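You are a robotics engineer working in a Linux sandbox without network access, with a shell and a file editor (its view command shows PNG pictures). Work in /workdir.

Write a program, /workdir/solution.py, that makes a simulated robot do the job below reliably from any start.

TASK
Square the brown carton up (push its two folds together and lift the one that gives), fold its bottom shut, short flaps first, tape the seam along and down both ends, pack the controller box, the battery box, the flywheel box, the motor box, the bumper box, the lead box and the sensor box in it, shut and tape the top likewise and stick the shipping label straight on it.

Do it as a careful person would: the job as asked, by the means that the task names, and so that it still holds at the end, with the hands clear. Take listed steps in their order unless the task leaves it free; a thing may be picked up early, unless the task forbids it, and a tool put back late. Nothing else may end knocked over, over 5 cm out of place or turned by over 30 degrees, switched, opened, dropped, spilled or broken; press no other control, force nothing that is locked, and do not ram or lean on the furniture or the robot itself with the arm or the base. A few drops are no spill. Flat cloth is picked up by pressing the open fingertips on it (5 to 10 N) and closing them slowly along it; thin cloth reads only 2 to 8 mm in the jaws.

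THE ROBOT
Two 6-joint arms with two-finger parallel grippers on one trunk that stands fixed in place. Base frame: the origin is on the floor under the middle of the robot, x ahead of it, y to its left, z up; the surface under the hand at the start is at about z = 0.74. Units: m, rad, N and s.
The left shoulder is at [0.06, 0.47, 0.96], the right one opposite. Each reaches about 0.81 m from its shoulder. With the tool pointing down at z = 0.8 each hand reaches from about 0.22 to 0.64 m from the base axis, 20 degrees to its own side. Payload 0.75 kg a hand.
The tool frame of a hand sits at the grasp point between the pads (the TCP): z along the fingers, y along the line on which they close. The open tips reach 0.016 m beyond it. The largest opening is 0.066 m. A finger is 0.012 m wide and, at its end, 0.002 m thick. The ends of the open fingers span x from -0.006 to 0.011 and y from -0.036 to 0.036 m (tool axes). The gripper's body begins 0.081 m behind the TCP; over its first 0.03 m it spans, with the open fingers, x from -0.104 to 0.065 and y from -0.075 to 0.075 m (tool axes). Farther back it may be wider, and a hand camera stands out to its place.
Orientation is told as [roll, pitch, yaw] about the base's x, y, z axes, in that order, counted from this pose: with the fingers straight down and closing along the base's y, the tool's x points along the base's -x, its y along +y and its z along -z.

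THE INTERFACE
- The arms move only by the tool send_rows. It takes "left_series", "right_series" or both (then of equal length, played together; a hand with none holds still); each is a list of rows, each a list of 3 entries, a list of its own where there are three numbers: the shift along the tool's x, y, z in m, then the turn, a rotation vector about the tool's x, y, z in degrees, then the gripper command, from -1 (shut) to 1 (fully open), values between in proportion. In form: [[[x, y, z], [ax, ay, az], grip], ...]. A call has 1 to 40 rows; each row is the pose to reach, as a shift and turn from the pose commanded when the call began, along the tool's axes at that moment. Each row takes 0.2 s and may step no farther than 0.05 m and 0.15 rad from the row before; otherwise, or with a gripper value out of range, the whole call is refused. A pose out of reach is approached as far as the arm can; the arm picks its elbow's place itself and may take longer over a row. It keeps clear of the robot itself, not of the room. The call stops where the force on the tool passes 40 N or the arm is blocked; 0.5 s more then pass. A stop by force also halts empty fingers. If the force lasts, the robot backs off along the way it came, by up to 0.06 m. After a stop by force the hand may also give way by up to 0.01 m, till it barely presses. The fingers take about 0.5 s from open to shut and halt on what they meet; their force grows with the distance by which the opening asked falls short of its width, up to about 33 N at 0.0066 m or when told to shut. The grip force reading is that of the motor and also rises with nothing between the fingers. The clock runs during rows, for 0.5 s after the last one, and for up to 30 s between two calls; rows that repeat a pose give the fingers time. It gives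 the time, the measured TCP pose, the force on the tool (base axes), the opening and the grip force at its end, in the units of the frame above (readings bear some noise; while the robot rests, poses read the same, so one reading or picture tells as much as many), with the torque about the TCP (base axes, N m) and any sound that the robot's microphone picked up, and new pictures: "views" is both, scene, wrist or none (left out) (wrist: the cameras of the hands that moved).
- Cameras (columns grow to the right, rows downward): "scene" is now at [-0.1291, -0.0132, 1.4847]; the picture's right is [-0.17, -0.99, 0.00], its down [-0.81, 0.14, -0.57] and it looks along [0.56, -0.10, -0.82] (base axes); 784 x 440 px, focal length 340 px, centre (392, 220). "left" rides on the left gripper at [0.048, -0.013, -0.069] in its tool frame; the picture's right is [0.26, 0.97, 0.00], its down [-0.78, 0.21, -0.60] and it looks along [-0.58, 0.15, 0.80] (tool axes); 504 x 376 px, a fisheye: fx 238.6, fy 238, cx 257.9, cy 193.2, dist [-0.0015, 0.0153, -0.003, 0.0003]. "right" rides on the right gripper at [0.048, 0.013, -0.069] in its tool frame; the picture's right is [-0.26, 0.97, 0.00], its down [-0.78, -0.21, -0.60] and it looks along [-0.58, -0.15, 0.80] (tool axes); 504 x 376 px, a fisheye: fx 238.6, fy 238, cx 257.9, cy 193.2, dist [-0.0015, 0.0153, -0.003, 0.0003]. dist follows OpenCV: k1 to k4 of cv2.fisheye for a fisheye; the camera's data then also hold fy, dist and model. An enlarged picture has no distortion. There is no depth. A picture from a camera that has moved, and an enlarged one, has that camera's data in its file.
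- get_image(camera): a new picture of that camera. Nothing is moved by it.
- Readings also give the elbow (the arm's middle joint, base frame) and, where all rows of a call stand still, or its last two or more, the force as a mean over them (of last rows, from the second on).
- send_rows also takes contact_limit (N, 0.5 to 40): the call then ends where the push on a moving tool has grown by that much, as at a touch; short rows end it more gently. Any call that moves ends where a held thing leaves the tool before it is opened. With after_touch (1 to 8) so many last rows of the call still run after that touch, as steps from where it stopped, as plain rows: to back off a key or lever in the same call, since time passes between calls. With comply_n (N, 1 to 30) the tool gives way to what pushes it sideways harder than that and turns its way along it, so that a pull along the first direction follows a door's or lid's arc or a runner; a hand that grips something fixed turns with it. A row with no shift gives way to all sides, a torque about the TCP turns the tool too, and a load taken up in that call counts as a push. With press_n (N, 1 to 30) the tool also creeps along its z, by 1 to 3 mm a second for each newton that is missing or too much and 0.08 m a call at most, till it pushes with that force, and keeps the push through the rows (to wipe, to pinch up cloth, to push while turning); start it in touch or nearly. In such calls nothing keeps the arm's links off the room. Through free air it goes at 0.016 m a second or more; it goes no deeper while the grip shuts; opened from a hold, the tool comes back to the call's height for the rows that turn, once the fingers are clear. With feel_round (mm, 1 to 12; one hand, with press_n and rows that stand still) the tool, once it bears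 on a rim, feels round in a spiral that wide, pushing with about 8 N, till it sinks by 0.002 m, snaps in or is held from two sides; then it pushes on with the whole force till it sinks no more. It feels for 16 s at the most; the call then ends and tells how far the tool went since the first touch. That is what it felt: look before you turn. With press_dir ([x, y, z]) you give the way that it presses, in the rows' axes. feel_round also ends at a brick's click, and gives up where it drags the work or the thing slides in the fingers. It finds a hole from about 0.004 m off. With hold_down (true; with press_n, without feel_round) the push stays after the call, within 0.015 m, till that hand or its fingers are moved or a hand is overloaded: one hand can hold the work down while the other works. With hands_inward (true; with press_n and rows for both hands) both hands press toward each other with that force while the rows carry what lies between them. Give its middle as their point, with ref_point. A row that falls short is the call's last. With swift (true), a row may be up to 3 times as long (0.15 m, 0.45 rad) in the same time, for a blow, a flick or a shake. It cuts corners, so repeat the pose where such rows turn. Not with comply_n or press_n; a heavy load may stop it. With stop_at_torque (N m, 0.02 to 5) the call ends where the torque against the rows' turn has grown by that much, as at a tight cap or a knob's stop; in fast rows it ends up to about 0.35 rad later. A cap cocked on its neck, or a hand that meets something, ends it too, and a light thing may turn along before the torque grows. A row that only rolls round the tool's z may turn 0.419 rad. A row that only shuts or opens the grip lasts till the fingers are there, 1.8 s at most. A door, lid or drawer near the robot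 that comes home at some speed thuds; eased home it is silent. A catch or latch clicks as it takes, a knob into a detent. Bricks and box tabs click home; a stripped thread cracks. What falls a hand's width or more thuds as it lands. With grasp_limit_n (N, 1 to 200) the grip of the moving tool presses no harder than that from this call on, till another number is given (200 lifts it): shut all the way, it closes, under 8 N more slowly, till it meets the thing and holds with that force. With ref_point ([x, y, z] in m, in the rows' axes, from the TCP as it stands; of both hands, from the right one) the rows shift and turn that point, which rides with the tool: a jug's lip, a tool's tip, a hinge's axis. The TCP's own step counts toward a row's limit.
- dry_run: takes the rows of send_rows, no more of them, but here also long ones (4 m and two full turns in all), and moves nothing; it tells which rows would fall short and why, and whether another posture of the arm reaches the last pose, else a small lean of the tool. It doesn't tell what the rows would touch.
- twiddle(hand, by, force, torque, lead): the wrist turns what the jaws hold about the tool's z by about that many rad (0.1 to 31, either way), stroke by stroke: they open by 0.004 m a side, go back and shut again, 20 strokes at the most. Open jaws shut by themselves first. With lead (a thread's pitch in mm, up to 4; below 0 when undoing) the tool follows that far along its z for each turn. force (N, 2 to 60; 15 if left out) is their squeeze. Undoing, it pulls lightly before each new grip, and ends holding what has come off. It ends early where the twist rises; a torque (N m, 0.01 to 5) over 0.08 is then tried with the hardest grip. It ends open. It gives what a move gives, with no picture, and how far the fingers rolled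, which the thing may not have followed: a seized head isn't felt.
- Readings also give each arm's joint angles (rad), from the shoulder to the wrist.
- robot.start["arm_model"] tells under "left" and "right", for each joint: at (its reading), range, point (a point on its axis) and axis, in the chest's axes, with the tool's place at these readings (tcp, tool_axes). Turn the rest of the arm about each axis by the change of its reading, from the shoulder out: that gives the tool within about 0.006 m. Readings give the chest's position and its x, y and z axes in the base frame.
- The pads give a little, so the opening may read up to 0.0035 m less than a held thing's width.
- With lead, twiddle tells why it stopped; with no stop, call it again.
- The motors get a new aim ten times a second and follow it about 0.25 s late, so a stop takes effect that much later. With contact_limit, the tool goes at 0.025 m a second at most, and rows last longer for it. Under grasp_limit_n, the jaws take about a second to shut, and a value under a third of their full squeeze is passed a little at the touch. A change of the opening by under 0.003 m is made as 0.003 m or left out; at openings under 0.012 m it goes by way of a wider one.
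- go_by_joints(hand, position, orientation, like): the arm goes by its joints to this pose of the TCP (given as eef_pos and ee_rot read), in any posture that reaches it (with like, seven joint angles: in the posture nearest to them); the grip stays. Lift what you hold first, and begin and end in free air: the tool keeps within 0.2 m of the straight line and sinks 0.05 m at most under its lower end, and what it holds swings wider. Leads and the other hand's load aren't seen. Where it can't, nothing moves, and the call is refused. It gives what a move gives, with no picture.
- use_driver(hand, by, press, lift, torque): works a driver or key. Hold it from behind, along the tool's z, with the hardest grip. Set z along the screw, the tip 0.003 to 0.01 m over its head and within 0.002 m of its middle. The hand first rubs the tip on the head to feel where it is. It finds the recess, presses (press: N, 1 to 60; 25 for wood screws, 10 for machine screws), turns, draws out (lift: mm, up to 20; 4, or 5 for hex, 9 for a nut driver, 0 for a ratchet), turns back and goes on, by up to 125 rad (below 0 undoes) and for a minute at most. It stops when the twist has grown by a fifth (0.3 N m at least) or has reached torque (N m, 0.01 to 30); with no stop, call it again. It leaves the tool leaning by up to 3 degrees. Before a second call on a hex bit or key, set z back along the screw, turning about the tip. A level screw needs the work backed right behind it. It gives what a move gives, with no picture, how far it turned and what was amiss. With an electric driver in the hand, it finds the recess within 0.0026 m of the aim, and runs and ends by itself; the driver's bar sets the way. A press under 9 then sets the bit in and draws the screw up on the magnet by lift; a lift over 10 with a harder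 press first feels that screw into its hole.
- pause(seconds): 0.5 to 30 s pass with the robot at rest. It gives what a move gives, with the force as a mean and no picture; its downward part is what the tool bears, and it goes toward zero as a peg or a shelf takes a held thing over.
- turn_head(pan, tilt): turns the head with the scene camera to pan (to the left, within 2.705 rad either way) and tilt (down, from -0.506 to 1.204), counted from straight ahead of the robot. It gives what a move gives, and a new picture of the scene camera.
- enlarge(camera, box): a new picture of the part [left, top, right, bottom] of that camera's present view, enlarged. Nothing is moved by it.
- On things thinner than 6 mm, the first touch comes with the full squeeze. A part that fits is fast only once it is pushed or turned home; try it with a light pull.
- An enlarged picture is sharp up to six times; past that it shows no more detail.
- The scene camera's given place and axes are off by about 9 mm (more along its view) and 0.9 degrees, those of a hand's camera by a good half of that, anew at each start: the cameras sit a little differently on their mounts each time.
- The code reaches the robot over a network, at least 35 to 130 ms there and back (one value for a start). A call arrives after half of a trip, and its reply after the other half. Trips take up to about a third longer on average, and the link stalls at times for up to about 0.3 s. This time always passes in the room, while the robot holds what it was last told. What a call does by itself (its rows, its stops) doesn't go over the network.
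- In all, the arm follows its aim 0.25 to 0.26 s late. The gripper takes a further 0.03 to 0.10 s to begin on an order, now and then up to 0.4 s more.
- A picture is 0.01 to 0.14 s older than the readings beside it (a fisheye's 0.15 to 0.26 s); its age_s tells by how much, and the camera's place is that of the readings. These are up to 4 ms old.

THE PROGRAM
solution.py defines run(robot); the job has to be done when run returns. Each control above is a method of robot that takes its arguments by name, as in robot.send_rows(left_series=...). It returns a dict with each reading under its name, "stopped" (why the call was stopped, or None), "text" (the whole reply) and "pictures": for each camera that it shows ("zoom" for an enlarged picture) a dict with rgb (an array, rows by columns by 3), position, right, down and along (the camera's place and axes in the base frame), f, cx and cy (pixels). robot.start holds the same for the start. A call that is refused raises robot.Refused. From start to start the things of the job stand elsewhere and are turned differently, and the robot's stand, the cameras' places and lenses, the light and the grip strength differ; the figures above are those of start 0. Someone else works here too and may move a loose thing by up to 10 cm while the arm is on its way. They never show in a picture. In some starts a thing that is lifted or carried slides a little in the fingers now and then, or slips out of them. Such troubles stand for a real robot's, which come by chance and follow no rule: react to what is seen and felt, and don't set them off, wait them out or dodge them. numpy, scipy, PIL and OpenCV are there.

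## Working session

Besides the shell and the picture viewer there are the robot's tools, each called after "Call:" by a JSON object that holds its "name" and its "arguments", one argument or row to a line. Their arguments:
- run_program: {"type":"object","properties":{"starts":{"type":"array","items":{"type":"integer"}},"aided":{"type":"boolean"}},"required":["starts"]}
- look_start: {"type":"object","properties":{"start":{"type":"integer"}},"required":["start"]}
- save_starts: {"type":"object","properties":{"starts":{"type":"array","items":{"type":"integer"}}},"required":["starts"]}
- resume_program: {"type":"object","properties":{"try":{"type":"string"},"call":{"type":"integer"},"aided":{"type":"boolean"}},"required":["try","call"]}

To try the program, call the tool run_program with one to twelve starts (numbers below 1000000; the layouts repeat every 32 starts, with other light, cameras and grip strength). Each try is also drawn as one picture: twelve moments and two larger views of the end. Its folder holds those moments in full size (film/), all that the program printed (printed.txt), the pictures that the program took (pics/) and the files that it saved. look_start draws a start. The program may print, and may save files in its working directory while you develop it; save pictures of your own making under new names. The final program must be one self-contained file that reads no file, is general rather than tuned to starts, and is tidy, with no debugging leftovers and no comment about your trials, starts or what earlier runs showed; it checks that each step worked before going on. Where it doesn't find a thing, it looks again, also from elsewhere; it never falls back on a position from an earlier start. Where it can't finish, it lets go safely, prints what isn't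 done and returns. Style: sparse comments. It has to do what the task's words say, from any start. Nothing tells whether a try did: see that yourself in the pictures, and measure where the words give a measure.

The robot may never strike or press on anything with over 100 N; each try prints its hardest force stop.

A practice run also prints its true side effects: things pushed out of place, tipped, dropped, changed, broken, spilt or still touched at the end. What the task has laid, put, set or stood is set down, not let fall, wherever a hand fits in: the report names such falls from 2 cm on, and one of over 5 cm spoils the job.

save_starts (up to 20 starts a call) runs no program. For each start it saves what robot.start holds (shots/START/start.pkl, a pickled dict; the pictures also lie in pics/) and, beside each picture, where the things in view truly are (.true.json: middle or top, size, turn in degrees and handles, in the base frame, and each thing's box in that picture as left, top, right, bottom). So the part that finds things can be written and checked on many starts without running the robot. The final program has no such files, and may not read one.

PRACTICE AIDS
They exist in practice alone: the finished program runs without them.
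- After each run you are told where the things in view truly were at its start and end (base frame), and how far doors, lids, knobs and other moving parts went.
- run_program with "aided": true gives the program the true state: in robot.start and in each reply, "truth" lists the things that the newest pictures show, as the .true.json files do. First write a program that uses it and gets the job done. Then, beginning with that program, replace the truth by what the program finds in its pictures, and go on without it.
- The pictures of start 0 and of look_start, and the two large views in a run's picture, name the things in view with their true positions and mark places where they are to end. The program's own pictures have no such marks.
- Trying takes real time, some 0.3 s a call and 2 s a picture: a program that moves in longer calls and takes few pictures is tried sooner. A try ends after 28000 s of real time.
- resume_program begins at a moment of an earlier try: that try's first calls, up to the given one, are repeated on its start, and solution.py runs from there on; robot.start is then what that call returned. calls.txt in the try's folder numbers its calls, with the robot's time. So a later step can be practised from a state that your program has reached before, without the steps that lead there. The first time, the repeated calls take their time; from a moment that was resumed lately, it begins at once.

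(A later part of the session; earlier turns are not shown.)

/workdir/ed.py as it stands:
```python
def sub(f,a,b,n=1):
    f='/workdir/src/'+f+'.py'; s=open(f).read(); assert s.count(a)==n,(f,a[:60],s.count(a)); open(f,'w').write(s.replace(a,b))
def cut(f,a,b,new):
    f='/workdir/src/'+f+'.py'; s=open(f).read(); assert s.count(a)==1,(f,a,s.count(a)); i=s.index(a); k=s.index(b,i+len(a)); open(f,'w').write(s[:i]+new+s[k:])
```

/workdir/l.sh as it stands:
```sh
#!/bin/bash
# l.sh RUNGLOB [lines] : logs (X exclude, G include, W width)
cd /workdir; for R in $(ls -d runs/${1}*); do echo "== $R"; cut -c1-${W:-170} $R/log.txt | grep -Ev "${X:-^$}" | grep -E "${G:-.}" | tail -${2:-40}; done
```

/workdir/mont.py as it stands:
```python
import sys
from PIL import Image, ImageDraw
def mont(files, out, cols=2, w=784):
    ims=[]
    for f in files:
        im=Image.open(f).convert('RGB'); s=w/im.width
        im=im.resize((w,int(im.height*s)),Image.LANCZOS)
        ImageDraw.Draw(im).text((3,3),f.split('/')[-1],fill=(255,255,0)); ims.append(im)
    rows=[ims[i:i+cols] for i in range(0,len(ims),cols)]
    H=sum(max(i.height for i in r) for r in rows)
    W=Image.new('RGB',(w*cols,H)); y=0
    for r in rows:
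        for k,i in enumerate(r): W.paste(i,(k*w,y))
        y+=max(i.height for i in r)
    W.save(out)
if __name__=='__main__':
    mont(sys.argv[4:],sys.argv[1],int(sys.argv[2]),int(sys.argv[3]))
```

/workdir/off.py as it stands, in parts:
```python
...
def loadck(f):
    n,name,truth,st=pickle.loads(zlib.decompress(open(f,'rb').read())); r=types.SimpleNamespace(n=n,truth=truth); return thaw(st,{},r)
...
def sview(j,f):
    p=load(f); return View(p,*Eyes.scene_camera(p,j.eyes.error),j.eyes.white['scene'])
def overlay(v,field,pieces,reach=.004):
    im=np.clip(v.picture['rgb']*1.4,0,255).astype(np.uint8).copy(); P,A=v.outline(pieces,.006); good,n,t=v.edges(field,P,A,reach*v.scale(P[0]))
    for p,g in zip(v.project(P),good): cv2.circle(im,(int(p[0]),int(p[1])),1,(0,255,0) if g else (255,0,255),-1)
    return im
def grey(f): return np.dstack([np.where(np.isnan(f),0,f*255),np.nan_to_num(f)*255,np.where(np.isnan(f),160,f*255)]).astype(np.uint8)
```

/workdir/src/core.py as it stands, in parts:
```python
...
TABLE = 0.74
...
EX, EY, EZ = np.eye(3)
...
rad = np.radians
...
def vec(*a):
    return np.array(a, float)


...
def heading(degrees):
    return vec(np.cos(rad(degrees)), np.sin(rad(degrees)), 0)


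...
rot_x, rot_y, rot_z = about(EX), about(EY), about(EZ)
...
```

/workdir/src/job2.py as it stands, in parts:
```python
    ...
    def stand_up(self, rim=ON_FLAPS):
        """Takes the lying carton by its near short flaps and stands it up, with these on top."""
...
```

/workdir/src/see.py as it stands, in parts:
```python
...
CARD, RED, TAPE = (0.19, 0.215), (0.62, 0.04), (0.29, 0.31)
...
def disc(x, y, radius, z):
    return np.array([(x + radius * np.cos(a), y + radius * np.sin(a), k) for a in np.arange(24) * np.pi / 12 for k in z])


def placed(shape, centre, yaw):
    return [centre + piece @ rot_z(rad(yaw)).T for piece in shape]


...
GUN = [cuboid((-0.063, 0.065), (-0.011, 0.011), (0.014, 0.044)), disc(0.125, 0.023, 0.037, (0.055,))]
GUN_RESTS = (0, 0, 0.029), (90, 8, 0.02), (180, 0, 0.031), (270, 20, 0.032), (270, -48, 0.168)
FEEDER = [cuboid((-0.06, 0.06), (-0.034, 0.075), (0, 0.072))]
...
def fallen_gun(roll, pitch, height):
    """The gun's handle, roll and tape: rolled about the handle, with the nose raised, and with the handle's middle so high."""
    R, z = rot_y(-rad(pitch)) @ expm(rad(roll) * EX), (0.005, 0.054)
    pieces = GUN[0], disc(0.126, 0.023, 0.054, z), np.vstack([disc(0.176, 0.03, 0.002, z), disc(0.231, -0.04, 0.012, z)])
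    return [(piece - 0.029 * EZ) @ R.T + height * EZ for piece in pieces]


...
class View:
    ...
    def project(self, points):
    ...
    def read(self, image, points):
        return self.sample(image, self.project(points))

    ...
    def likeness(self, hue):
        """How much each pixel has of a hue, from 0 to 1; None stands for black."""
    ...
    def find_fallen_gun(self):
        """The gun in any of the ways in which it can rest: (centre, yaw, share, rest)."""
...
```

Call:
{"name": "run_program", "arguments": {
  "starts": [7,8,9,12,13,14],
  "aided": true
}}

```text
start 7: the program ran to its end; ended at 2185 s after 1075 calls; force stops 1, the hardest at 40 N; side effects: none; picture: runs/114_start7/film.png
truly, at the start (base frame, m): controller box middle [0.527, 0.411, 0.752], turned 75.0 degrees; brown carton inside top [0.422, 0.045, 0.828], turned -90.0 degrees; battery box middle [0.318, 0.339, 0.756], turned -110.0 degrees; flywheel box middle [0.687, 0.157, 0.75], turned -78.0 degrees; motor box middle [0.431, 0.338, 0.759], turned -42.0 degrees; bumper box middle [0.568, 0.209, 0.754], turned 19.0 degrees; lead box middle [0.658, -0.143, 0.753], turned -175.0 degrees; sensor box middle [0.439, 0.256, 0.751], turned -141.0 degrees; shipping label middle [0.717, -0.24, 0.815], turned -90.0 degrees; brown carton back bottom flap middle [0.373, -0.125, 0.752], turned to 0.0 degrees (shut 90.0, open 0.0); brown carton back wall middle [0.467, -0.125, 0.752], turned to 178.0 degrees (shut 90.0, open 0.0); brown carton front bottom flap middle [0.373, 0.045, 0.742], turned to 0.0 degrees (shut 90.0, open 0.0); brown carton left bottom flap middle [0.377, 0.08, 0.749], turned to 0.0 degrees (shut 90.0, open 0.0); brown carton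 left wall middle [0.467, 0.08, 0.749], turned to 2.0 degrees (shut 90.0, open 0.0); brown carton back top flap middle [0.561, -0.125, 0.752], turned to 0.0 degrees (shut 90.0, open 0.0); brown carton front top flap middle [0.561, 0.045, 0.742], turned to 0.0 degrees (shut 90.0, open 0.0)
truly, at the end (base frame, m): brown carton middle [0.486, 0.01, 0.792], turned -63.0 degrees; controller box middle [0.373, 0.038, 0.759], turned -63.0 degrees; brown carton inside top [0.409, -0.029, 0.748], turned -63.0 degrees; battery box middle [0.372, 0.035, 0.787], turned -61.0 degrees; flywheel box middle [0.409, -0.034, 0.753], turned -63.0 degrees; motor box middle [0.409, -0.033, 0.782], turned 118.0 degrees; bumper box middle [0.442, -0.094, 0.761], turned -62.0 degrees; lead box middle [0.443, -0.096, 0.788], turned -62.0 degrees; sensor box middle [0.41, -0.032, 0.812], turned 28.0 degrees; shipping label middle [0.439, -0.006, 0.845], turned 28.0 degrees; red tape gun middle [0.486, -0.353, 0.769], turned 6.0 degrees
truly, parts that move: brown carton back bottom flap turns from 90 (shut) to 0 (open) degrees: 0 at the start, -0.4 to 90.4 on the way, 90 at the end; brown carton back wall turns from 90 (shut) to 0 (open) degrees: 178 at the start, 45 to 178 on the way, 88.6 at the end; brown carton front bottom flap turns from 90 (shut) to 0 (open) degrees: 0 at the start, 0 to 90.4 on the way, 90 at the end; brown carton left bottom flap turns from 90 (shut) to 0 (open) degrees: 0 at the start, -1.3 to 154.1 on the way, 89.7 at the end; brown carton left wall turns from 90 (shut) to 0 (open) degrees: 2 at the start, 2 to 96.1 on the way, 91.4 at the end; brown carton back top flap turns from 90 (shut) to 0 (open) degrees: 0 at the start, -1.3 to 90.3 on the way, 89.9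 at the end; brown carton front top flap turns from 90 (shut) to 0 (open) degrees: 0 at the start, -0.4 to 90.3 on the way, 90.2 at the end; brown carton left top flap turns from 90 (shut) to 0 (open) degrees: 0 at the start, -0.4 to 103.6 on the way, 89.9 at the end

start 8: the program ran to its end; ended at 1986 s after 1018 calls; force stops 0; side effects: none; picture: runs/114_start8/film.png
truly, at the start (base frame, m): brown carton middle [0.365, -0.118, 0.742], turned -72.0 degrees; controller box middle [0.596, -0.043, 0.752], turned 27.0 degrees; brown carton inside top [0.323, -0.132, 0.828], turned -72.0 degrees; battery box middle [0.331, 0.246, 0.756], turned 76.0 degrees; flywheel box middle [0.443, 0.294, 0.75], turned 127.0 degrees; motor box middle [0.373, 0.143, 0.759], turned 74.0 degrees; bumper box middle [0.573, 0.184, 0.754], turned -94.0 degrees; lead box middle [0.538, 0.058, 0.753], turned -88.0 degrees; sensor box middle [0.618, 0.277, 0.751], turned 21.0 degrees; shipping label middle [0.748, -0.349, 0.815], turned -96.0 degrees; brown carton back wall middle [0.419, -0.279, 0.752], turned to 178.0 degrees (shut 90.0, open 0.0); brown carton back top flap middle [0.508, -0.25, 0.752], turned to 0.0 degrees (shut 90.0, open 0.0); brown carton back bottom flap middle [0.33, -0.309, 0.752], turned to 0.0 degrees (shut 90.0, open 0.0); brown carton left top flap middle [0.439, -0.056, 0.749], turned to 0.0 degrees (shut 90.0, open 0.0); brown carton left wall middle [0.354, -0.085, 0.749], turned to 2.0 degrees (shut 90.0, open 0.0); brown carton front top flap middle [0.454, -0.088, 0.742], turned to 0.0 degrees (shut 90.0, open 0.0)
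truly, at the end (base frame, m): brown carton middle [0.448, 0.008, 0.792], turned -63.0 degrees; controller box middle [0.335, 0.032, 0.759], turned -62.0 degrees; brown carton inside top [0.37, -0.032, 0.748], turned -63.0 degrees; battery box middle [0.334, 0.034, 0.787], turned 117.0 degrees; flywheel box middle [0.369, -0.035, 0.753], turned -63.0 degrees; motor box middle [0.368, -0.034, 0.782], turned -153.0 degrees; bumper box middle [0.399, -0.096, 0.761], turned -64.0 degrees; lead box middle [0.404, -0.103, 0.788], turned -64.0 degrees; sensor box middle [0.37, -0.033, 0.812], turned -153.0 degrees; shipping label middle [0.403, -0.009, 0.845], turned 27.0 degrees; red tape gun middle [0.514, -0.54, 0.769], turned -1.0 degrees
truly, parts that move: brown carton back wall turns from 90 (shut) to 0 (open) degrees: 178 at the start, 45 to 178 on the way, 88 at the end; brown carton back top flap turns from 90 (shut) to 0 (open) degrees: 0 at the start, -1 to 90.3 on the way, 90 at the end; brown carton back bottom flap turns from 90 (shut) to 0 (open) degrees: 0 at the start, -0.8 to 90.4 on the way, 90 at the end; brown carton left top flap turns from 90 (shut) to 0 (open) degrees: 0 at the start, -0.2 to 103.7 on the way, 89.9 at the end; brown carton left wall turns from 90 (shut) to 0 (open) degrees: 2 at the start, 2 to 94 on the way, 92 at the end; brown carton front top flap turns from 90 (shut) to 0 (open) degrees: 0 at the start, -0.4 to 90.3 on the way, 90.2 at the end; brown carton front bottom flap turns from 90 (shut) to 0 (open) degrees: 0 at the start, 0 to 90.4 on the way, 90 at the end; brown carton left bottom flap turns from 90 (shut) to 0 (open) degrees: 0 at the start, -1.5 to 153.8 on the way, 89.7 at the end

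start 9: the program ran to its end; ended at 1986 s after 1029 calls; force stops 2, the hardest at 44 N; side effects: sp carton front top is still touched; picture: runs/114_start9/film.png
truly, at the start (base frame, m): brown carton middle [0.319, 0.164, 0.742], turned -85.0 degrees; controller box middle [0.518, 0.5, 0.752], turned 121.0 degrees; brown carton inside top [0.274, 0.159, 0.828], turned -85.0 degrees; battery box middle [0.389, 0.356, 0.756], turned 129.0 degrees; flywheel box middle [0.526, 0.343, 0.75], turned -22.0 degrees; motor box middle [0.411, 0.508, 0.759], turned -99.0 degrees; bumper box middle [0.552, 0.252, 0.754], turned 54.0 degrees; lead box middle [0.531, 0.135, 0.753], turned -45.0 degrees; sensor box middle [0.287, 0.433, 0.751], turned 73.0 degrees; shipping label middle [0.706, -0.189, 0.815], turned -83.0 degrees; brown carton back bottom flap middle [0.241, -0.014, 0.752], turned to 0.0 degrees (shut 90.0, open 0.0); brown carton back wall middle [0.335, -0.005, 0.752], turned to 178.0 degrees (shut 90.0, open 0.0); brown carton front bottom flap middle [0.225, 0.155, 0.742], turned to 0.0 degrees (shut 90.0, open 0.0); brown carton back top flap middle [0.428, 0.003, 0.752], turned to 0.0 degrees (shut 90.0, open 0.0); brown carton left bottom flap middle [0.226, 0.19, 0.749], turned to 0.0 degrees (shut 90.0, open 0.0); brown carton left wall middle [0.315, 0.199, 0.749], turned to 2.0 degrees (shut 90.0, open 0.0)
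truly, at the end (base frame, m): brown carton middle [0.38, 0.518, 0.971], turned -142.0 degrees; controller box middle [0.351, 0.589, 0.853], turned 36.0 degrees; battery box middle [0.312, 0.617, 0.841], turned -142.0 degrees; flywheel box middle [0.314, 0.541, 0.897], turned 36.0 degrees; motor box middle [0.279, 0.578, 0.89], turned -142.0 degrees; bumper box middle [0.25, 0.533, 0.922], turned -144.0 degrees; lead box middle [0.247, 0.553, 0.939], turned -136.0 degrees; sensor box middle [0.195, 0.534, 0.942], turned -95.0 degrees; shipping label middle [0.706, -0.189, 0.815], turned -83.0 degrees; brown carton front top flap middle [0.413, 0.552, 1.037], turned to -60.1 degrees (shut 90.0, open 0.0); brown carton right top flap middle [0.269, 0.557, 1.012], turned to 85.8 degrees (shut 90.0, open 0.0); brown carton right wall middle [0.237, 0.5, 1.002], turned to 91.8 degrees (shut 90.0, open 0.0); brown carton back top flap middle [0.281, 0.645, 0.961], turned to 50.4 degrees (shut 90.0, open 0.0); brown carton right bottom flap middle [0.263, 0.487, 0.945], turned to 89.7 degrees (shut 90.0, open 0.0); brown carton front bottom flap middle [0.344, 0.503, 0.917], turned to 89.8 degrees (shut 90.0, open 0.0); brown carton left top flap middle [0.368, 0.636, 0.919], turned to 88.7 degrees (shut 90.0, open 0.0)
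truly, parts that move: brown carton back bottom flap turns from 90 (shut) to 0 (open) degrees: 0 at the start, -0.1 to 90.4 on the way, 90 at the end; brown carton back wall turns from 90 (shut) to 0 (open) degrees: 178 at the start, 45 to 178 on the way, 88.3 at the end; brown carton front bottom flap turns from 90 (shut) to 0 (open) degrees: 0 at the start, 0 to 90.4 on the way, 89.8 at the end; brown carton back top flap turns from 90 (shut) to 0 (open) degrees: 0 at the start, -0.2 to 90.3 on the way, 50.4 at the end; brown carton left bottom flap turns from 90 (shut) to 0 (open) degrees: 0 at the start, -1.8 to 153.9 on the way, 89.8 at the end; brown carton left wall turns from 90 (shut) to 0 (open) degrees: 2 at the start, 2 to 92.1 on the way, 91.7 at the end; brown carton left top flap turns from 90 (shut) to 0 (open) degrees: 0 at the start, -0.1 to 104.6 on the way, 88.7 at the end; brown carton front top flap turns from 90 (shut) to 0 (open) degrees: 0 at the start, -61.4 to 10 on the way, -60.1 at the end

start 12: the program ran to its end; ended at 2255 s after 1122 calls; force stops 0; side effects: none; picture: runs/114_start12/film.png
truly, at the start (base frame, m): brown carton middle [0.347, -0.011, 0.742], turned -89.0 degrees; controller box middle [0.389, 0.16, 0.752], turned 178.0 degrees; brown carton inside top [0.303, -0.012, 0.828], turned -89.0 degrees; battery box middle [0.449, 0.338, 0.756], turned 148.0 degrees; flywheel box middle [0.52, 0.179, 0.75], turned -84.0 degrees; motor box middle [0.343, 0.261, 0.759], turned 109.0 degrees; bumper box middle [0.431, 0.246, 0.754], turned -18.0 degrees; lead box middle [0.551, -0.069, 0.753], turned 31.0 degrees; sensor box middle [0.627, 0.172, 0.751], turned -112.0 degrees; shipping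 label middle [0.668, -0.261, 0.815], turned -90.0 degrees; brown carton left wall middle [0.347, 0.024, 0.749], turned to 2.0 degrees (shut 90.0, open 0.0); brown carton back wall middle [0.35, -0.181, 0.752], turned to 178.0 degrees (shut 90.0, open 0.0); brown carton front bottom flap middle [0.254, -0.013, 0.742], turned to 0.0 degrees (shut 90.0, open 0.0); brown carton front top flap middle [0.441, -0.01, 0.742], turned to 0.0 degrees (shut 90.0, open 0.0); brown carton left bottom flap middle [0.257, 0.023, 0.749], turned to 0.0 degrees (shut 90.0, open 0.0); brown carton left top flap middle [0.437, 0.025, 0.749], turned to 0.0 degrees (shut 90.0, open 0.0)
truly, at the end (base frame, m): brown carton middle [0.452, 0.009, 0.792], turned -64.0 degrees; controller box middle [0.337, 0.042, 0.759], turned 115.0 degrees; brown carton inside top [0.374, -0.03, 0.748], turned -64.0 degrees; battery box middle [0.337, 0.037, 0.787], turned -63.0 degrees; flywheel box middle [0.373, -0.03, 0.753], turned -155.0 degrees; motor box middle [0.372, -0.032, 0.782], turned -152.0 degrees; bumper box middle [0.404, -0.095, 0.761], turned 117.0 degrees; lead box middle [0.406, -0.094, 0.788], turned -63.0 degrees; sensor box middle [0.373, -0.032, 0.812], turned 28.0 degrees; shipping label middle [0.411, -0.008, 0.845], turned 26.0 degrees; red tape gun middle [0.419, -0.395, 0.769], turned 20.0 degrees
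truly, parts that move: brown carton left wall turns from 90 (shut) to 0 (open) degrees: 2 at the start, 2 to 95.4 on the way, 92.1 at the end; brown carton back wall turns from 90 (shut) to 0 (open) degrees: 178 at the start, 45 to 178 on the way, 88 at the end; brown carton front bottom flap turns from 90 (shut) to 0 (open) degrees: 0 at the start, 0 to 90.4 on the way, 90 at the end; brown carton front top flap turns from 90 (shut) to 0 (open) degrees: 0 at the start, -0.2 to 90.3 on the way, 90.2 at the end; brown carton left bottom flap turns from 90 (shut) to 0 (open) degrees: 0 at the start, 0 to 153.7 on the way, 89.7 at the end; brown carton left top flap turns from 90 (shut) to 0 (open) degrees: 0 at the start, 0 to 103.9 on the way, 89.9 at the end; brown carton back bottom flap turns from 90 (shut) to 0 (open) degrees: 0 at the start, -0.2 to 90.4 on the way, 90 at the end; brown carton back top flap turns from 90 (shut) to 0 (open) degrees: 0 at the start, 0 to 90.3 on the way, 89.9 at the end

start 13: the program ran to its end; ended at 1919 s after 962 calls; force stops 0; side effects: none; picture: runs/114_start13/film.png
truly, at the start (base frame, m): brown carton middle [0.412, -0.016, 0.742], turned -92.0 degrees; controller box middle [0.492, 0.285, 0.752], turned -52.0 degrees; brown carton inside top [0.367, -0.015, 0.828], turned -92.0 degrees; battery box middle [0.52, 0.401, 0.756], turned 84.0 degrees; flywheel box middle [0.668, 0.292, 0.75], turned -14.0 degrees; motor box middle [0.326, 0.254, 0.759], turned 17.0 degrees; bumper box middle [0.553, 0.158, 0.754], turned 18.0 degrees; lead box middle [0.659, 0.194, 0.753], turned 79.0 degrees; sensor box middle [0.359, 0.386, 0.751], turned 63.0 degrees; shipping label middle [0.741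, -0.263, 0.815], turned -118.0 degrees; brown carton front bottom flap middle [0.318, -0.013, 0.742], turned to 0.0 degrees (shut 90.0, open 0.0); brown carton left bottom flap middle [0.323, 0.022, 0.749], turned to 0.0 degrees (shut 90.0, open 0.0); brown carton back bottom flap middle [0.312, -0.183, 0.752], turned to 0.0 degrees (shut 90.0, open 0.0); brown carton left wall middle [0.413, 0.019, 0.749], turned to 2.0 degrees (shut 90.0, open 0.0); brown carton back wall middle [0.406, -0.186, 0.752], turned to 178.0 degrees (shut 90.0, open 0.0); brown carton left top flap middle [0.503, 0.015, 0.749], turned to 0.0 degrees (shut 90.0, open 0.0)
truly, at the end (base frame, m): brown carton middle [0.487, 0.003, 0.792], turned -65.0 degrees; controller box middle [0.371, 0.037, 0.759], turned 115.0 degrees; brown carton inside top [0.409, -0.034, 0.748], turned -65.0 degrees; battery box middle [0.382, 0.031, 0.787], turned 113.0 degrees; flywheel box middle [0.414, -0.034, 0.753], turned 113.0 degrees; motor box middle [0.408, -0.035, 0.782], turned -156.0 degrees; bumper box middle [0.438, -0.1, 0.761], turned 114.0 degrees; lead box middle [0.438, -0.102, 0.788], turned -65.0 degrees; sensor box middle [0.409, -0.038, 0.812], turned -155.0 degrees; shipping label middle [0.446, -0.012, 0.845], turned 25.0 degrees; red tape gun middle [0.493, -0.44, 0.769], turned -8.0 degrees
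truly, parts that move: brown carton front bottom flap turns from 90 (shut) to 0 (open) degrees: 0 at the start, 0 to 90.4 on the way, 90 at the end; brown carton left bottom flap turns from 90 (shut) to 0 (open) degrees: 0 at the start, -1.9 to 153.5 on the way, 89.7 at the end; brown carton back bottom flap turns from 90 (shut) to 0 (open) degrees: 0 at the start, -0.7 to 90.4 on the way, 90 at the end; brown carton left wall turns from 90 (shut) to 0 (open) degrees: 2 at the start, 2 to 96.3 on the way, 91.9 at the end; brown carton back wall turns from 90 (shut) to 0 (open) degrees: 178 at the start, 45 to 178 on the way, 88.2 at the end; brown carton left top flap turns from 90 (shut) to 0 (open) degrees: 0 at the start, -1.3 to 108.5 on the way, 89.9 at the end; brown carton right bottom flap turns from 90 (shut) to 0 (open) degrees: -0 at the start, -0.2 to 154.5 on the way, 89.7 at the end; brown carton front top flap turns from 90 (shut) to 0 (open) degrees: 0 at the start, -1 to 90.3 on the way, 90.2 at the end

start 14: the program ran to its end; ended at 860 s after 392 calls; force stops 0; side effects: none; picture: runs/114_start14/film.png
truly, at the start (base frame, m): brown carton middle [0.344, -0.066, 0.742], turned -82.0 degrees; controller box middle [0.47, 0.224, 0.752], turned 98.0 degrees; brown carton inside top [0.3, -0.072, 0.828], turned -82.0 degrees; battery box middle [0.416, 0.322, 0.756], turned -162.0 degrees; flywheel box middle [0.523, 0.024, 0.75], turned 83.0 degrees; motor box middle [0.339, 0.158, 0.759], turned 9.0 degrees; bumper box middle [0.587, 0.307, 0.754], turned -113.0 degrees; lead box middle [0.552, 0.134, 0.753], turned -170.0 degrees; sensor box middle [0.289, 0.304, 0.751], turned -79.0 degrees; shipping label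 middle [0.734, -0.302, 0.815], turned -80.0 degrees; brown carton left bottom flap middle [0.25, -0.043, 0.749], turned to 0.0 degrees (shut 90.0, open 0.0); brown carton left wall middle [0.339, -0.031, 0.749], turned to 2.0 degrees (shut 90.0, open 0.0); brown carton front bottom flap middle [0.251, -0.078, 0.742], turned to 0.0 degrees (shut 90.0, open 0.0); brown carton left top flap middle [0.428, -0.019, 0.749], turned to 0.0 degrees (shut 90.0, open 0.0); brown carton front top flap middle [0.437, -0.053, 0.742], turned to 0.0 degrees (shut 90.0, open 0.0); brown carton back bottom flap middle [0.274, -0.247, 0.752], turned to 0.0 degrees (shut 90.0, open 0.0)
truly, at the end (base frame, m): brown carton middle [0.332, -0.191, 0.876], turned -55.0 degrees; controller box middle [0.342, 0.42, 0.752], turned 0.0 degrees; brown carton inside top [0.403, -0.141, 0.921], turned -55.0 degrees; battery box middle [0.415, 0.323, 0.756], turned -163.0 degrees; flywheel box middle [0.421, 0.24, 0.75], turned 90.0 degrees; motor box middle [0.447, 0.418, 0.759], turned -1.0 degrees; bumper box middle [0.587, 0.307, 0.754], turned -113.0 degrees; lead box middle [0.55, 0.42, 0.753], turned 180.0 degrees; sensor box middle [0.289, 0.304, 0.751], turned -79.0 degrees; shipping label middle [0.734, -0.302, 0.815], turned -80.0 degrees; brown carton right wall middle [0.471, -0.237, 0.876], turned to 92.1 degrees (shut 90.0, open 0.0); brown carton right bottom flap middle [0.445, -0.203, 0.92], turned to 94.1 degrees (shut 90.0, open 0.0); brown carton front bottom flap middle [0.367, -0.166, 0.927], turned to 90.3 degrees (shut 90.0, open 0.0); red tape gun middle [0.576, -0.388, 0.767], turned 149.0 degrees
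truly, parts that move: brown carton left bottom flap turns from 90 (shut) to 0 (open) degrees: 0 at the start, -0.1 to 154 on the way, 93.7 at the end; brown carton left wall turns from 90 (shut) to 0 (open) degrees: 2 at the start, 2 to 135 on the way, 92.1 at the end; brown carton front bottom flap turns from 90 (shut) to 0 (open) degrees: 0 at the start, -0.2 to 90.4 on the way, 90.3 at the end; brown carton left top flap turns from 90 (shut) to 0 (open) degrees: 0 at the start, 0 to 0 on the way, 0 at the end; brown carton front top flap turns from 90 (shut) to 0 (open) degrees: 0 at the start, 0 to 0.8 on the way, 0.8 at the end; brown carton back bottom flap turns from 90 (shut) to 0 (open) degrees: 0 at the start, -0.6 to 90.4 on the way, 90.3 at the end; brown carton back wall turns from 90 (shut) to 0 (open) degrees: 178 at the start, 45 to 178 on the way, 87.9 at the end; brown carton back top flap turns from 90 (shut) to 0 (open) degrees: 0 at the start, 0 to 0.5 on the way, 0.5 at the end
```

```bash
cd /workdir && W=170 G='FAIL|STOP|DONE|REFUSED|fallen gun|^   label' ./l.sh 114 8
```

```text
== runs/114_start12
FAIL #311 tape_bottom:2260>tape_half:2241>close_bottom:1986>fold_long_flaps:1958>approach:1905 Failed('the carton does not stay in its place')
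   #593 go_by_joints REFUSED it found no way there; nothing moved
   label [4. 1.] 0.3 share 0.47 true [16.  1.] 0.0 tilt 42 [0.851, 0.922]
   label [-1. -1.] 0.0 share 0.47 true [11. -0.] 0.0 tilt 42 [0.853, 0.924]
   label [ 2. -3.] -0.8 share 0.97 true [ 3. -2.] 0.0 tilt 0 [0.845, 0.845]
DONE
== runs/114_start13
   #902 go_by_joints REFUSED it found no way there; nothing moved
   label [6. 2.] 0.4 share 0.41 true [19.  2.] 0.0 tilt 42 [0.852, 0.922]
   label [0. 2.] 0.2 share 0.44 true [13.  0.] -1.0 tilt 41 [0.85, 0.921]
   label [ 2. -3.] -0.6 share 1.00 true [ 4. -2.] 0.0 tilt 0 [0.845, 0.845]
DONE
== runs/114_start14
   #310 send_rows STOP stopped in row 5 (right hand): the held thing left the tool; the commanded pose is now the measured one
FAIL #333 tape_bottom:2260>tape_half:2251>put_gun:2134>recover_gun:2086>search_table:1447 Failed('the tape gun is not to be seen')
FAIL #371 tape_bottom:2260>tape_half:2238>put_gun:2134>recover_gun:2086>search_table:1447 Failed('the tape gun is not to be seen')
== runs/114_start7
   #191 send_rows STOP stopped in row 21 (left hand): the force on the tool passed its limit at 40 N (the readings are from after the stop); th
   #886 send_rows STOP stopped in row 5 (right hand): the held thing left the tool; the commanded pose is now the measured one
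fallen gun [ 0.389 -0.409] 31 (0, 0, 0.029) [([0.477, -0.353, 0.903], 7.0, 19)]
   #931 send_rows STOP stopped in row 6 (right hand): the held thing left the tool; the commanded pose is now the measured one
fallen gun [ 0.397 -0.369] 2 (0, 0, 0.029) [([0.479, -0.351, 0.769], 2.0, 0)]
   label [2. 2.] 0.9 share 0.44 true [13.  3.] 1.0 tilt 42 [0.853, 0.924]
   label [5. 1.] 0.1 share 1.00 true [7. 4.] 1.0 tilt 0 [0.844, 0.845]
DONE
== runs/114_start8
   #552 go_by_joints REFUSED it found no way there; nothing moved
   #579 send_rows STOP stopped in row 5 (left hand): the held thing left the tool; the commanded pose is now the measured one
   #645 send_rows STOP stopped in row 5 (left hand): the held thing left the tool; the commanded pose is now the measured one
   label [1. 2.] 0.2 share 0.50 true [15.  2.] 0.0 tilt 42 [0.855, 0.926]
   label [2. 1.] -0.1 share 0.98 true [6. 1.] 0.0 tilt 0 [0.845, 0.845]
DONE
== runs/114_start9
   #418 go_by_joints REFUSED it found no way there; nothing moved
   #538 go_by_joints REFUSED it found no way there; nothing moved
   #773 send_rows STOP stopped in row 1 (right hand): the force on the tool passed its limit at 44 N (the readings are from after the stop); th
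   #799 go_by_joints REFUSED it found no way there; nothing moved
   #876 go_by_joints REFUSED it found no way there; nothing moved
   #908 go_by_joints REFUSED it found no way there; nothing moved
FAIL #1012 tape_top:2263>tape_half:2255>taped:2212>see_seam:2200>see_flaps:1789>see_carton:1783 Failed('the carton is not to be seen')
FAIL #1017 tape_top:2263>tape_half:2241>see_seam:2200>see_flaps:1789>see_carton:1783 Failed('the carton is not to be seen')
```

```bash
cd /workdir && grep -n "#310" -B6 -A10 runs/114_start14/log.txt | cut -c1-170; ls runs/114_start14/pics/*zoom.png | sed 's/.*pics.//' | sort -n | awk -F_ '$1>330' | head -12 | tr '\n' ' '; ls runs/114_start14/*.ck
```

```text
104-  #306 f0 tw-1 read[-117    5   25] true[-121    5   31] psi125 yw2 F[-3 -3 -4] w22.0
105-  #307 f0 tw-1 read[-107    5   22] true[-107    3   32] psi102 yw2 F[-3 -3 -3] w21.7
106-  #309 f0 tw0 read[-105    2   11] true[25 41 26] psi134 yw16 F[ 3 -0  4] w32.2 rip
107-  roll_tape ped")
108-<run_path>.Failed: the tape gun has caught or slipped
109-
110:   #310 send_rows STOP stopped in row 5 (right hand): the held thing left the tool; the commanded pose is now the measured one
111-   fallen [(0.06, (180, 0)), (0.11, (180, 0)), (0.12, (270, 20))]
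112-   fallen [(0.03, (90, 8)), (0.03, (270, -48)), (0.1, (270, -48))]
113-   fallen [(0.2, (0, 0)), (0.21, (0, 0)), (0.21, (180, 0))]
114-   fallen [(0.19, (180, 0)), (0.2, (0, 0)), (0.22, (0, 0))]
115-   fallen [(0.09, (270, 20)), (0.1, (0, 0)), (0.13, (90, 8))]
116-   fallen []
117-   fallen [(0.03, (180, 0)), (0.06, (180, 0)), (0.07, (180, 0))]
118-   fallen [(0.04, (90, 8)), (0.04, (180, 0)), (0.04, (270, 20))]
119-FAIL #333 tape_bottom:2260>tape_half:2251>put_gun:2134>recover_gun:2086>search_table:1447 Failed('the tape gun is not to be seen')
120-   fallen [(0.06, (180, 0)), (0.12, (180, 0)), (0.12, (270, 20))]
358_zoom.png 362_zoom.png 363_zoom.png 364_zoom.png 381_zoom.png 384_zoom.png 385_zoom.png 387_zoom.png 402_zoom.png 403_zoom.png 404_zoom.png 405_zoom.png runs/114_start14/calibrate.ck
runs/114_start14/clear.ck
runs/114_start14/square.ck
runs/114_start14/stand_up.ck
runs/114_start14/survey.ck
```

```bash
cd /workdir && grep -n "CK pack" -A200 runs/114_start9/log.txt | cut -c1-190 | grep -v "gun share" | head -42
```

```text
269:CK pack #683 t=1410
270-   carton [ 0.375 -0.004] 123 (70, 5, 70, 5) share 0.76 err [4. 1.] 1 tilt None bb90 bw88 fb90 lb90 lw92 rb90 rw92
271-   carton [ 0.375 -0.004] 123 (70, 5, 70, 5) share 0.77 err [4. 1.] 1 tilt None bb90 bw88 fb90 lb90 lw92 rb90 rw92
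273-station [ 0.408 -0.101  0.74 ] 125.0 1
274-   carton [ 0.375 -0.004] 123 (70, 5, 70, 5) share 0.76 err [4. 1.] 1 tilt None bb90 bw88 fb90 lb90 lw92 rb90 rw92
275-   carton [ 0.375 -0.004] 123 (70, 5, 70, 5) share 0.89 err [4. 1.] 1 tilt None bb90 bw88 fb90 lb90 lw92 rb90 rw92
276-drag (0, 0, 1)
277-pinch #695 t=1425 r tip[ 0.302 -0.053  0.894] e[ 1. -2. -1.] r[-0. -0. -0.] F[ 0. -0. 10.] w2.4
278-   carton [ 0.405 -0.097] 127 (70, 5, 70, 5) share 0.67 err [5. 0.] 1 tilt None bb90 bw88 fb90 lb90 lw92 rb90 rw92
279-   carton [ 0.405 -0.097] 127 (70, 5, 70, 5) share 0.66 err [5. 0.] 1 tilt None bb90 bw88 fb90 lb90 lw92 rb90 rw92
280-agree 1.6 {'left': (38, 30, 41), 'right': (44, 45, 41)}
281-   carton [ 0.405 -0.097] 127 (70, 5, 70, 5) share 0.65 err [5. 0.] 1 tilt None bb90 bw88 fb90 lb90 lw92 rb90 rw92
282-wedge #711 t=1462 l tip[ 0.357 -0.032  0.843] e[ 3. -2.  8.] r[-1. -1. -0.] F[ 1. -0.  3.] w0.0
283-wedge #711 t=1462 r tip[ 0.416 -0.093  0.821] e[ 5. -1.  4.] r[ 0. -1. -0.] F[1. 0. 5.] w65.6
284-   T back t=-0; front t=0; left t=103; right t=98
285-  flap 0 lead {'left': 3} 0.1 -0.2
286-  flap 9 lead {'left': 4} 0.1 0.7
287-  flap 19 lead {'left': 11} 0.1 5.0
288-  flap 28 lead {'left': 19} 0.1 12.2
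289-  flap 37 lead {'left': 23} 0.1 24.0
290-  flap 47 lead {'left': 20} 0.1 37.4
291-  flap 56 lead {'left': 22} 0.1 41.7
292-far #720 t=1477 l tip[ 0.416 -0.05   0.886] e[15.  3. 22.] r[-1. -2.  1.] F[ 8. -3.  5.] w0.0
293-far #720 t=1477 r tip[ 0.412 -0.093  0.816] e[ 1. -1. -1.] r[-0. -0. -0.] F[-1. -2.  4.] w65.6
294-   T back t=52; front t=0; left t=105; right t=102
295-  flap 63 lead {'left': 25} 1.9 47.6
296-  flap 72 lead {'left': 29} 1.7 56.0
297-  flap 81 lead {'left': 32} 1.5 69.2
298-  flap 90 lead {'left': 34} 1.5 82.5
299-   carton [ 0.391 -0.105] 128 (90, 90, 90, 90) share 0.84 err [2. 1.] 1 tilt None bb90 bt39 bw88 fb90 lb90 lt89 lw92 rb90 rt84 rw92
300-   carton [ 0.391 -0.105] 128 (90, 90, 90, 90) share 0.82 err [2. 1.] 1 tilt None bb90 bt39 bw88 fb90 lb90 lt89 lw92 rb90 rt84 rw92
301-agree 1.67 {'left': (30, 41), 'right': (0, 49)}
302-   carton [ 0.391 -0.105] 128 (90, 90, 90, 90) share 0.82 err [2. 1.] 1 tilt None bb90 bt39 bw88 fb90 lb90 lt89 lw92 rb90 rt84 rw92
303-  flap 0 lead {'left': 0, 'right': 0} 1.5 39.2
304-  flap 9 lead {'left': 0, 'right': 0} 1.5 39.2
305-  flap 18 lead {'left': 0, 'right': 1} 2.3 39.2
306-  flap 27 lead {'left': 0, 'right': 1} 2.3 39.1
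307-  flap 36 lead {'left': 8, 'right': 0} 3.2 40.0
308-  flap 45 lead {'left': 22, 'right': 0} 4.6 43.6
309-  flap 54 lead {'left': 32, 'right': 0} 10.0 54.7
310-  flap 63 lead {'left': 12, 'right': 0} 3.4 53.5
311-  flap 72 lead {'left': 4, 'right': 0} 1.8 54.6
```

```bash
cd /workdir && python3 mont.py /tmp/a.png 2 700 runs/114_start14/pics/358_zoom.png runs/114_start14/pics/381_zoom.png; ls runs/114_start14/pics/ | grep -E "right.png|left.png" | sort -n | awk -F_ '$1>358 && $1<382' | tr '\n' ' '
```

```text
366_left.png 370_left.png 373_right.png 376_right.png 
```

View /tmp/a.png

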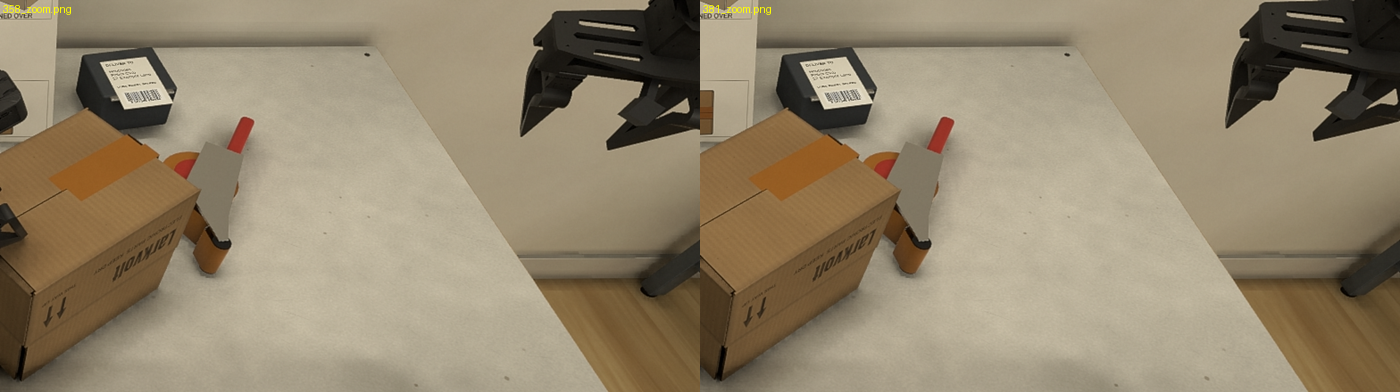

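```bash
cd /workdir && cat > /tmp/c3.py <<'E'
exec(open('/workdir/off.py').read())
from PIL import Image
j=loadck('runs/114_start14/stand_up.ck'); v=sview(j,'runs/114_start14/pics/381_zoom.png')
yaw=149; c=vec(.576,-.388,TABLE)-0.0935*heading(yaw)+0.0175*heading(yaw+90); print(c)
ims=[]
for z in (0.06,0.045):
    xs,ys=np.meshgrid(np.arange(-.08,.28,.0005),np.arange(.1,-.08,-.0005))
    P=c+np.stack([xs,-ys,0*xs+z],-1).reshape(-1,3)@rot_z(rad(yaw)).T
    uv=v.project(P).reshape(*xs.shape,2).astype(np.float32)
    im=cv2.remap(v.picture['rgb'],uv[...,0],uv[...,1],cv2.INTER_LINEAR)
    im[::40]//=2; im[:,::40]//=2
    ims.append(im)
Image.fromarray(np.hstack(ims)).save('/tmp/a.png')
E
python3 /tmp/c3.py; grep -n "CK pack" -A200 runs/114_start9/log.txt | cut -c1-150 | grep -v "gun share\|^...-  #" | sed -n '43,100p' | grep -v " flap "
```

```text
[ 0.647 -0.451  0.74 ]
314-long #750 t=1531 l tip[ 0.376 -0.055  0.847] e[-2. -4.  9.] r[-1. -1. -0.] F[ 0. -2.  6.] w0.0
315-long #750 t=1531 r tip[ 0.363 -0.107  0.845] e[-2.  1. -2.] r[0. 0. 0.] F[-4. -4.  0.] w40.4
316-   T back b=90; back t=70; front b=90; front t=2; left b=90; left t=89; right b=90; right t=92
317-hold #755 t=1548 l tip[ 0.354 -0.048  0.86 ] e[6. 2. 8.] r[-1. -1.  1.] F[ 3.  2. 15.] w63.4
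318-heights [0.015 0.001]
319-   carton [ 0.427 -0.024] 147 (90, 90, 90, 90) share 0.87 err [4. 2.] 1 tilt None bb90 bt40 bw88 fb90 ft-9 lb90 lt89 lw92 rb90 rt84 rw92
320-   carton [0.397 0.01 ] 160 (0, 0, 0, 0) share 0.61 err [6. 3.] 1 tilt None bb90 bt33 bw88 fb90 lb90 lt88 lw92 rb90 rt83 rw92
321-   carton [0.393 0.009] 160 (90, 90, 90, 90) share 0.89 err [2. 2.] 1 tilt None bb90 bt33 bw88 fb90 lb90 lt88 lw92 rb90 rt83 rw92
322-seam [0.02 0.02 0.03 0.02 0.33 1.31 1.92 0.76 0.03 0.06 0.06 0.02]
324-station [ 0.408 -0.101  0.74 ] 125.0 1
325-   carton [0.393 0.009] 160 (90, 90, 90, 90) share 0.91 err [2. 2.] 1 tilt None bb90 bt33 bw88 fb90 lb90 lt88 lw92 rb90 rt83 rw92
326-agree 1.88 {'left': (315, 0, -1), 'right': (315, 0, -1)}
327-   carton [0.392 0.01 ] 160 (90, 90, 90, 90) share 0.85 err [1. 3.] 1 tilt None bb90 bt33 bw88 fb90 lb90 lt88 lw92 rb90 rt83 rw92
328-   #773 send_rows STOP stopped in row 1 (right hand): the force on the tool passed its limit at 44 N (the readings are from after the stop); th
329-shoved #774 t=1582 l tip[0.42  0.033 0.821] e[6. 5. 8.] r[-0. -0.  0.] F[-5. 15. -1.] w66.0
330-shoved #774 t=1582 r tip[ 0.416 -0.23   0.84 ] e[13.  0. 27.] r[ 2. -3. -0.] F[ 5. -2. 12.] w66.0
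331-   carton [ 0.409 -0.096] 124 (90, 90, 90, 90) share 0.82 err [1. 1.] 1 tilt None bb90 bt39 bw88 fb90 lb90 lt88 lw92 rb90 rt84 rw92
332-   carton [ 0.41  -0.096] 123 (90, 90, 90, 90) share 0.79 err [3. 1.] 0 tilt None bb90 bt43 bw88 fb90 lb90 lt88 lw92 rb90 rt85 rw92
335-gun #793 t=1615 r tip[ 0.411 -0.329  0.752] e[ 0.  1. -0.] r[ 0. -0.  0.] F[-2. -2.  2.] w21.8
336-slant 16
337-   #799 go_by_joints REFUSED it found no way there; nothing moved
338-   jump [ 37.   2. 132. -58.  34.  93.] [ 18.   8. 119. -70.  -4.  37.]
377-   carton [ 0.408 -0.091] 123 (90, 90, 90, 90) share 0.76 err [-0.  6.] 0 tilt None bb90 bt90 bw88 fb90 lb90 lt88 lw92 rb90 rt90 rw92
380-gun #868 t=1728 r tip[ 0.419 -0.329  0.755] e[6. 2. 3.] r[ 0. -1. -0.] F[-1. -1.  3.] w21.8
381-slant 16
382-   #876 go_by_joints REFUSED it found no way there; nothing moved
383-   jump [ 18.   7. 124. -72.   4.  41.] [ -1.  12. 116. -90. -26.  -5.]
410-   #908 go_by_joints REFUSED it found no way there; nothing moved
411-   jump [  24.    2.  105. -110.  -19.   19.] [ 30.   2. 119. -84.   7.  56.]
412-   carton [ 0.408 -0.095] 124 (87, 0, 87, 50) share 0.83 err [1. 0.] 1 tilt None bb90 bt52 bw88 fb90 lb90 lt88 lw92 rb90 rt86 rw92
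413-   carton [ 0.408 -0.095] 124 (87, 0, 87, 50) share 0.83 err [1. 0.] 1 tilt None bb90 bt52 bw88 fb90 lb90 lt88 lw92 rb90 rt86 rw92
414-   carton [ 0.408 -0.095] 124 (87, 0, 87, 50) share 0.84 err [1. 0.] 1 tilt None bb90 bt52 bw88 fb90 lb90 lt88 lw92 rb90 rt86 rw92
416-station [ 0.408 -0.088  0.74 ] 125.0 1
417-   carton [ 0.408 -0.095] 124 (87, 0, 87, 50) share 0.85 err [1. 0.] 1 tilt None bb90 bt52 bw88 fb90 lb90 lt88 lw92 rb90 rt86 rw92
418-   carton [ 0.408 -0.095] 124 (87, 0, 87, 50) share 0.85 err [1. 0.] 1 tilt None bb90 bt52 bw88 fb90 lb90 lt88 lw92 rb90 rt86 rw92
419-agree 1.69 {'left': (45, 49), 'right': (0, 49)}
420-   carton [ 0.408 -0.095] 124 (87, 0, 87, 50) share 0.85 err [1. 0.] 1 tilt None bb90 bt52 bw88 fb90 lb90 lt89 lw92 rb90 rt86 rw92
432-long #950 t=1867 l tip[ 0.399 -0.042  0.849] e[-0. -1.  7.] r[-1. -1. -0.] F[ 2. -1.  4.] w0.0
433-long #950 t=1867 r tip[ 0.38  -0.095  0.846] e[-1.  1. -1.] r[0. 0. 0.] F[-4. -4.  2.] w40.0
434-   T back b=90; back t=75; front b=90; front t=2; left b=90; left t=89; right b=90; right t=90
435-hold #955 t=1884 l tip[ 0.383 -0.031  0.862] e[14.  5. 10.] r[-1. -0.  3.] F[ 5.  4. 16.] w63.6
436-heights [0.017 0.   ]
437-   carton [ 0.463 -0.027] 134 (90, 90, 90, 90) share 0.66 err [4. 3.] 0 tilt None bb90 bt65 bw88 fb90 ft-14 lb90 lt89 lw92 rb90 rt88 rw92
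438-   carton [0.413 0.024] 158 (87, 0, 87, 50) share 0.90 err [1. 2.] 2 tilt None bb90 bt51 bw88 fb90 ft-3 lb90 lt89 lw92 rb90 rt86 rw92
439-   carton [0.413 0.024] 158 (87, 0, 87, 50) share 0.90 err [1. 2.] 2 tilt None bb90 bt51 bw88 fb90 ft-3 lb90 lt89 lw92 rb90 rt86 rw92
```

View /tmp/a.png

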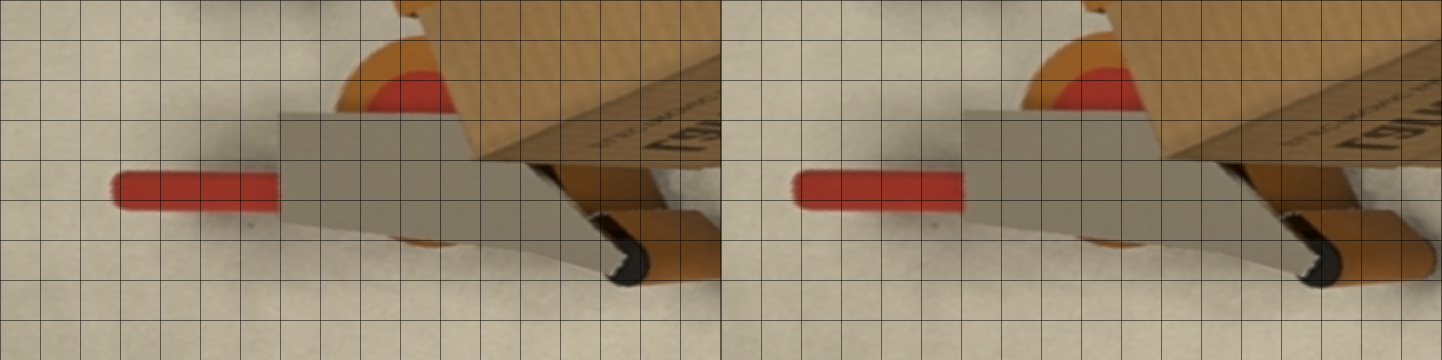

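```bash
cd /workdir && python3 - <<'E'
from ed import *
sub('see','''    return [(piece - 0.029 * EZ) @ R.T + height * EZ for piece in pieces]
''','''    if roll == 180:  # its side plate hides the rest
        pieces = np.minimum(pieces[0], 0.045), np.maximum(pieces[1], (0, 0.04, 0)), disc(0.231, -0.04, 0.012, z)
    return [(piece - 0.029 * EZ) @ R.T + height * EZ for piece in pieces]
''')
sub('see','np.maximum(pieces[1], (0, 0.04, 0))','pieces[1][pieces[1][:, 1] > 0.036]')
sub('see','(180, 0, 0.031)','(180, 4, 0.022)')
E
cat > /tmp/c2.py <<'E'
exec(open('/workdir/off.py').read())
from PIL import Image
log=lambda *a: print(str(a).replace('np.float64',''))
j=loadck('runs/114_start14/stand_up.ck'); ims=[]
for f in ('381_zoom','363_zoom'):
    v=sview(j,'runs/114_start14/pics/%s.png'%f); r=v.find_fallen_gun(); print(r)
    red=np.clip(1.25*v.likeness(RED),0,1); field=np.maximum(red,v.likeness(TAPE)); 
    if f[:3]=='381': ims+=[cv2.resize(k[100:330,120:350],(460,460)) for k in (overlay(v,field,placed(fallen_gun(*r[3]),*r[:2])),grey(field))]
Image.fromarray(np.hstack(ims)).save('/tmp/a.png')
E
python3 /tmp/c2.py; sed -n '/    def see_carton/,/    def pinch_flap\|    def drag/p' src/job2.py | head -60;  sed -n '/    def find_carton/,/^    def [a-z_]*(/p' src/see.py
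```

```text
('   fallen', [(0.05, (270, 20)), (0.12, (270, 20)), (0.29, (180, 4))])
(array([ 0.645, -0.444,  0.74 ]), np.float64(147.82702820866703), np.float64(0.2931288082964472), (180, 4, 0.022))
('   fallen', [(0.21, (0, 0)), (0.22, (180, 4)), (0.32, (180, 4))])
(array([ 0.645, -0.444,  0.74 ]), np.float64(147.8513086373732), np.float64(0.3178700281733388), (180, 4, 0.022))
    def see_carton(self, *states):
        """Looks at the standing carton, whose flaps are in one of the states; True if it is where it was."""
        was = self.carton
        view = self.eyes.scene(Block(was.at(), 0, (0.42, 0.56, 0.3)).corners())
        angles, centre, axis, share = view.find_card(was.shape, states or [was.angles], was.centre, was.axis)
        cmp_carton(self.rig, centre, axis, angles, share)  #D
        if share < 0.3:
            raise Failed("the carton is not to be seen")
        self.place(Carton(centre, axis, was.rim, angles))
        return norm(centre - was.centre) < 0.007 and abs(axis - was.axis) < 3

    def see_flaps(self):
        """Looks at how far the upper flaps are folded; gives the near one's angle."""
        self.see_carton(*((short, near, short, far) for short, near, far in (
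            (0, 0, 0), (45, 0, 0), (70, 5, 5), (90, 0, 0), (87, 0, 50), (87, 50, 50), (87, 70, 70), (90, 90, 90))))
        return self.carton.angles[1]

    def place(self, carton):
        self.things.pop("flat", None)
        self.carton, self.things["carton"] = carton, carton.block()

    def stands(self, felt):
        """Whether the carton that was being tipped now stands; it is looked at unless the hands have felt that."""
        if felt is None:
            view = self.eyes.scene(cuboid((0.2, 0.62), (-0.36, 0.24), (TABLE, TABLE + 0.28)))
            up = view.find_card(self.carton.shape, [self.carton.angles], self.carton.centre, self.carton.axis)[3]
            down = view.find_card(functools.partial(tube, far=self.far), [self.tube[2]], *self.tube[:2])[3]
            log("stands", round(up, 2), round(down, 2))  #D
            felt = up >= down
        self.things.pop("flat" if felt else "carton", None)
        return felt

    def stand_up(self, rim=ON_FLAPS):
        """Takes the lying carton by its near short flaps and stands it up, with these on top."""
        rig, goal = self.rig, Carton(*self.station("stand"), rim)
        ways = list(itertools.product((15, 22, 29, 36), (90, 82, 74, 66)))
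        for _ in range(4):
            self.see_tube((self.tube[2],))
            plans, goals = rig.agree(lambda h, *how: sum(standing_up(h, *self.tube, self.far, goal, *how), []), ways,
                                     cost=lambda pitch, most: 0.004 * pitch - 0.015 * (most - 90), ignore=("flat",))
            paths = {h: standing_up(h, *self.tube, self.far, goal, *plans[h]) for h in HANDS}
            rig.enter(goals, 0.055)
            if not self.see_tube((self.tube[2],)):
                continue
            rig.both(lambda h: paths[h][0][1])
            rig.settle(*HANDS)
            if rig.both(lambda h: paths[h][0][2], shift=0.01):
                rig.grip(3, left=SHUT, right=SHUT)
            rep(rig, "pinch")  #D
            if all(0.0012 < rig.width(h) < 0.006 for h in HANDS):
                rig.both(lambda h: paths[h][1], shift=0.012)
                rep(rig, "stood")  #D
                stood = all(0.0012 < rig.width(h) < 0.006 and norm(rig.lag(h)) < 0.02 for h in HANDS)
                rig.grip(2, left=0.045, right=0.045)
                rig.both(lambda h: paths[h][2], shift=0.012)
                self.place(goal)
                rig.rest(*HANDS)
                if self.stands(stood or None):
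                    return
            else:
```

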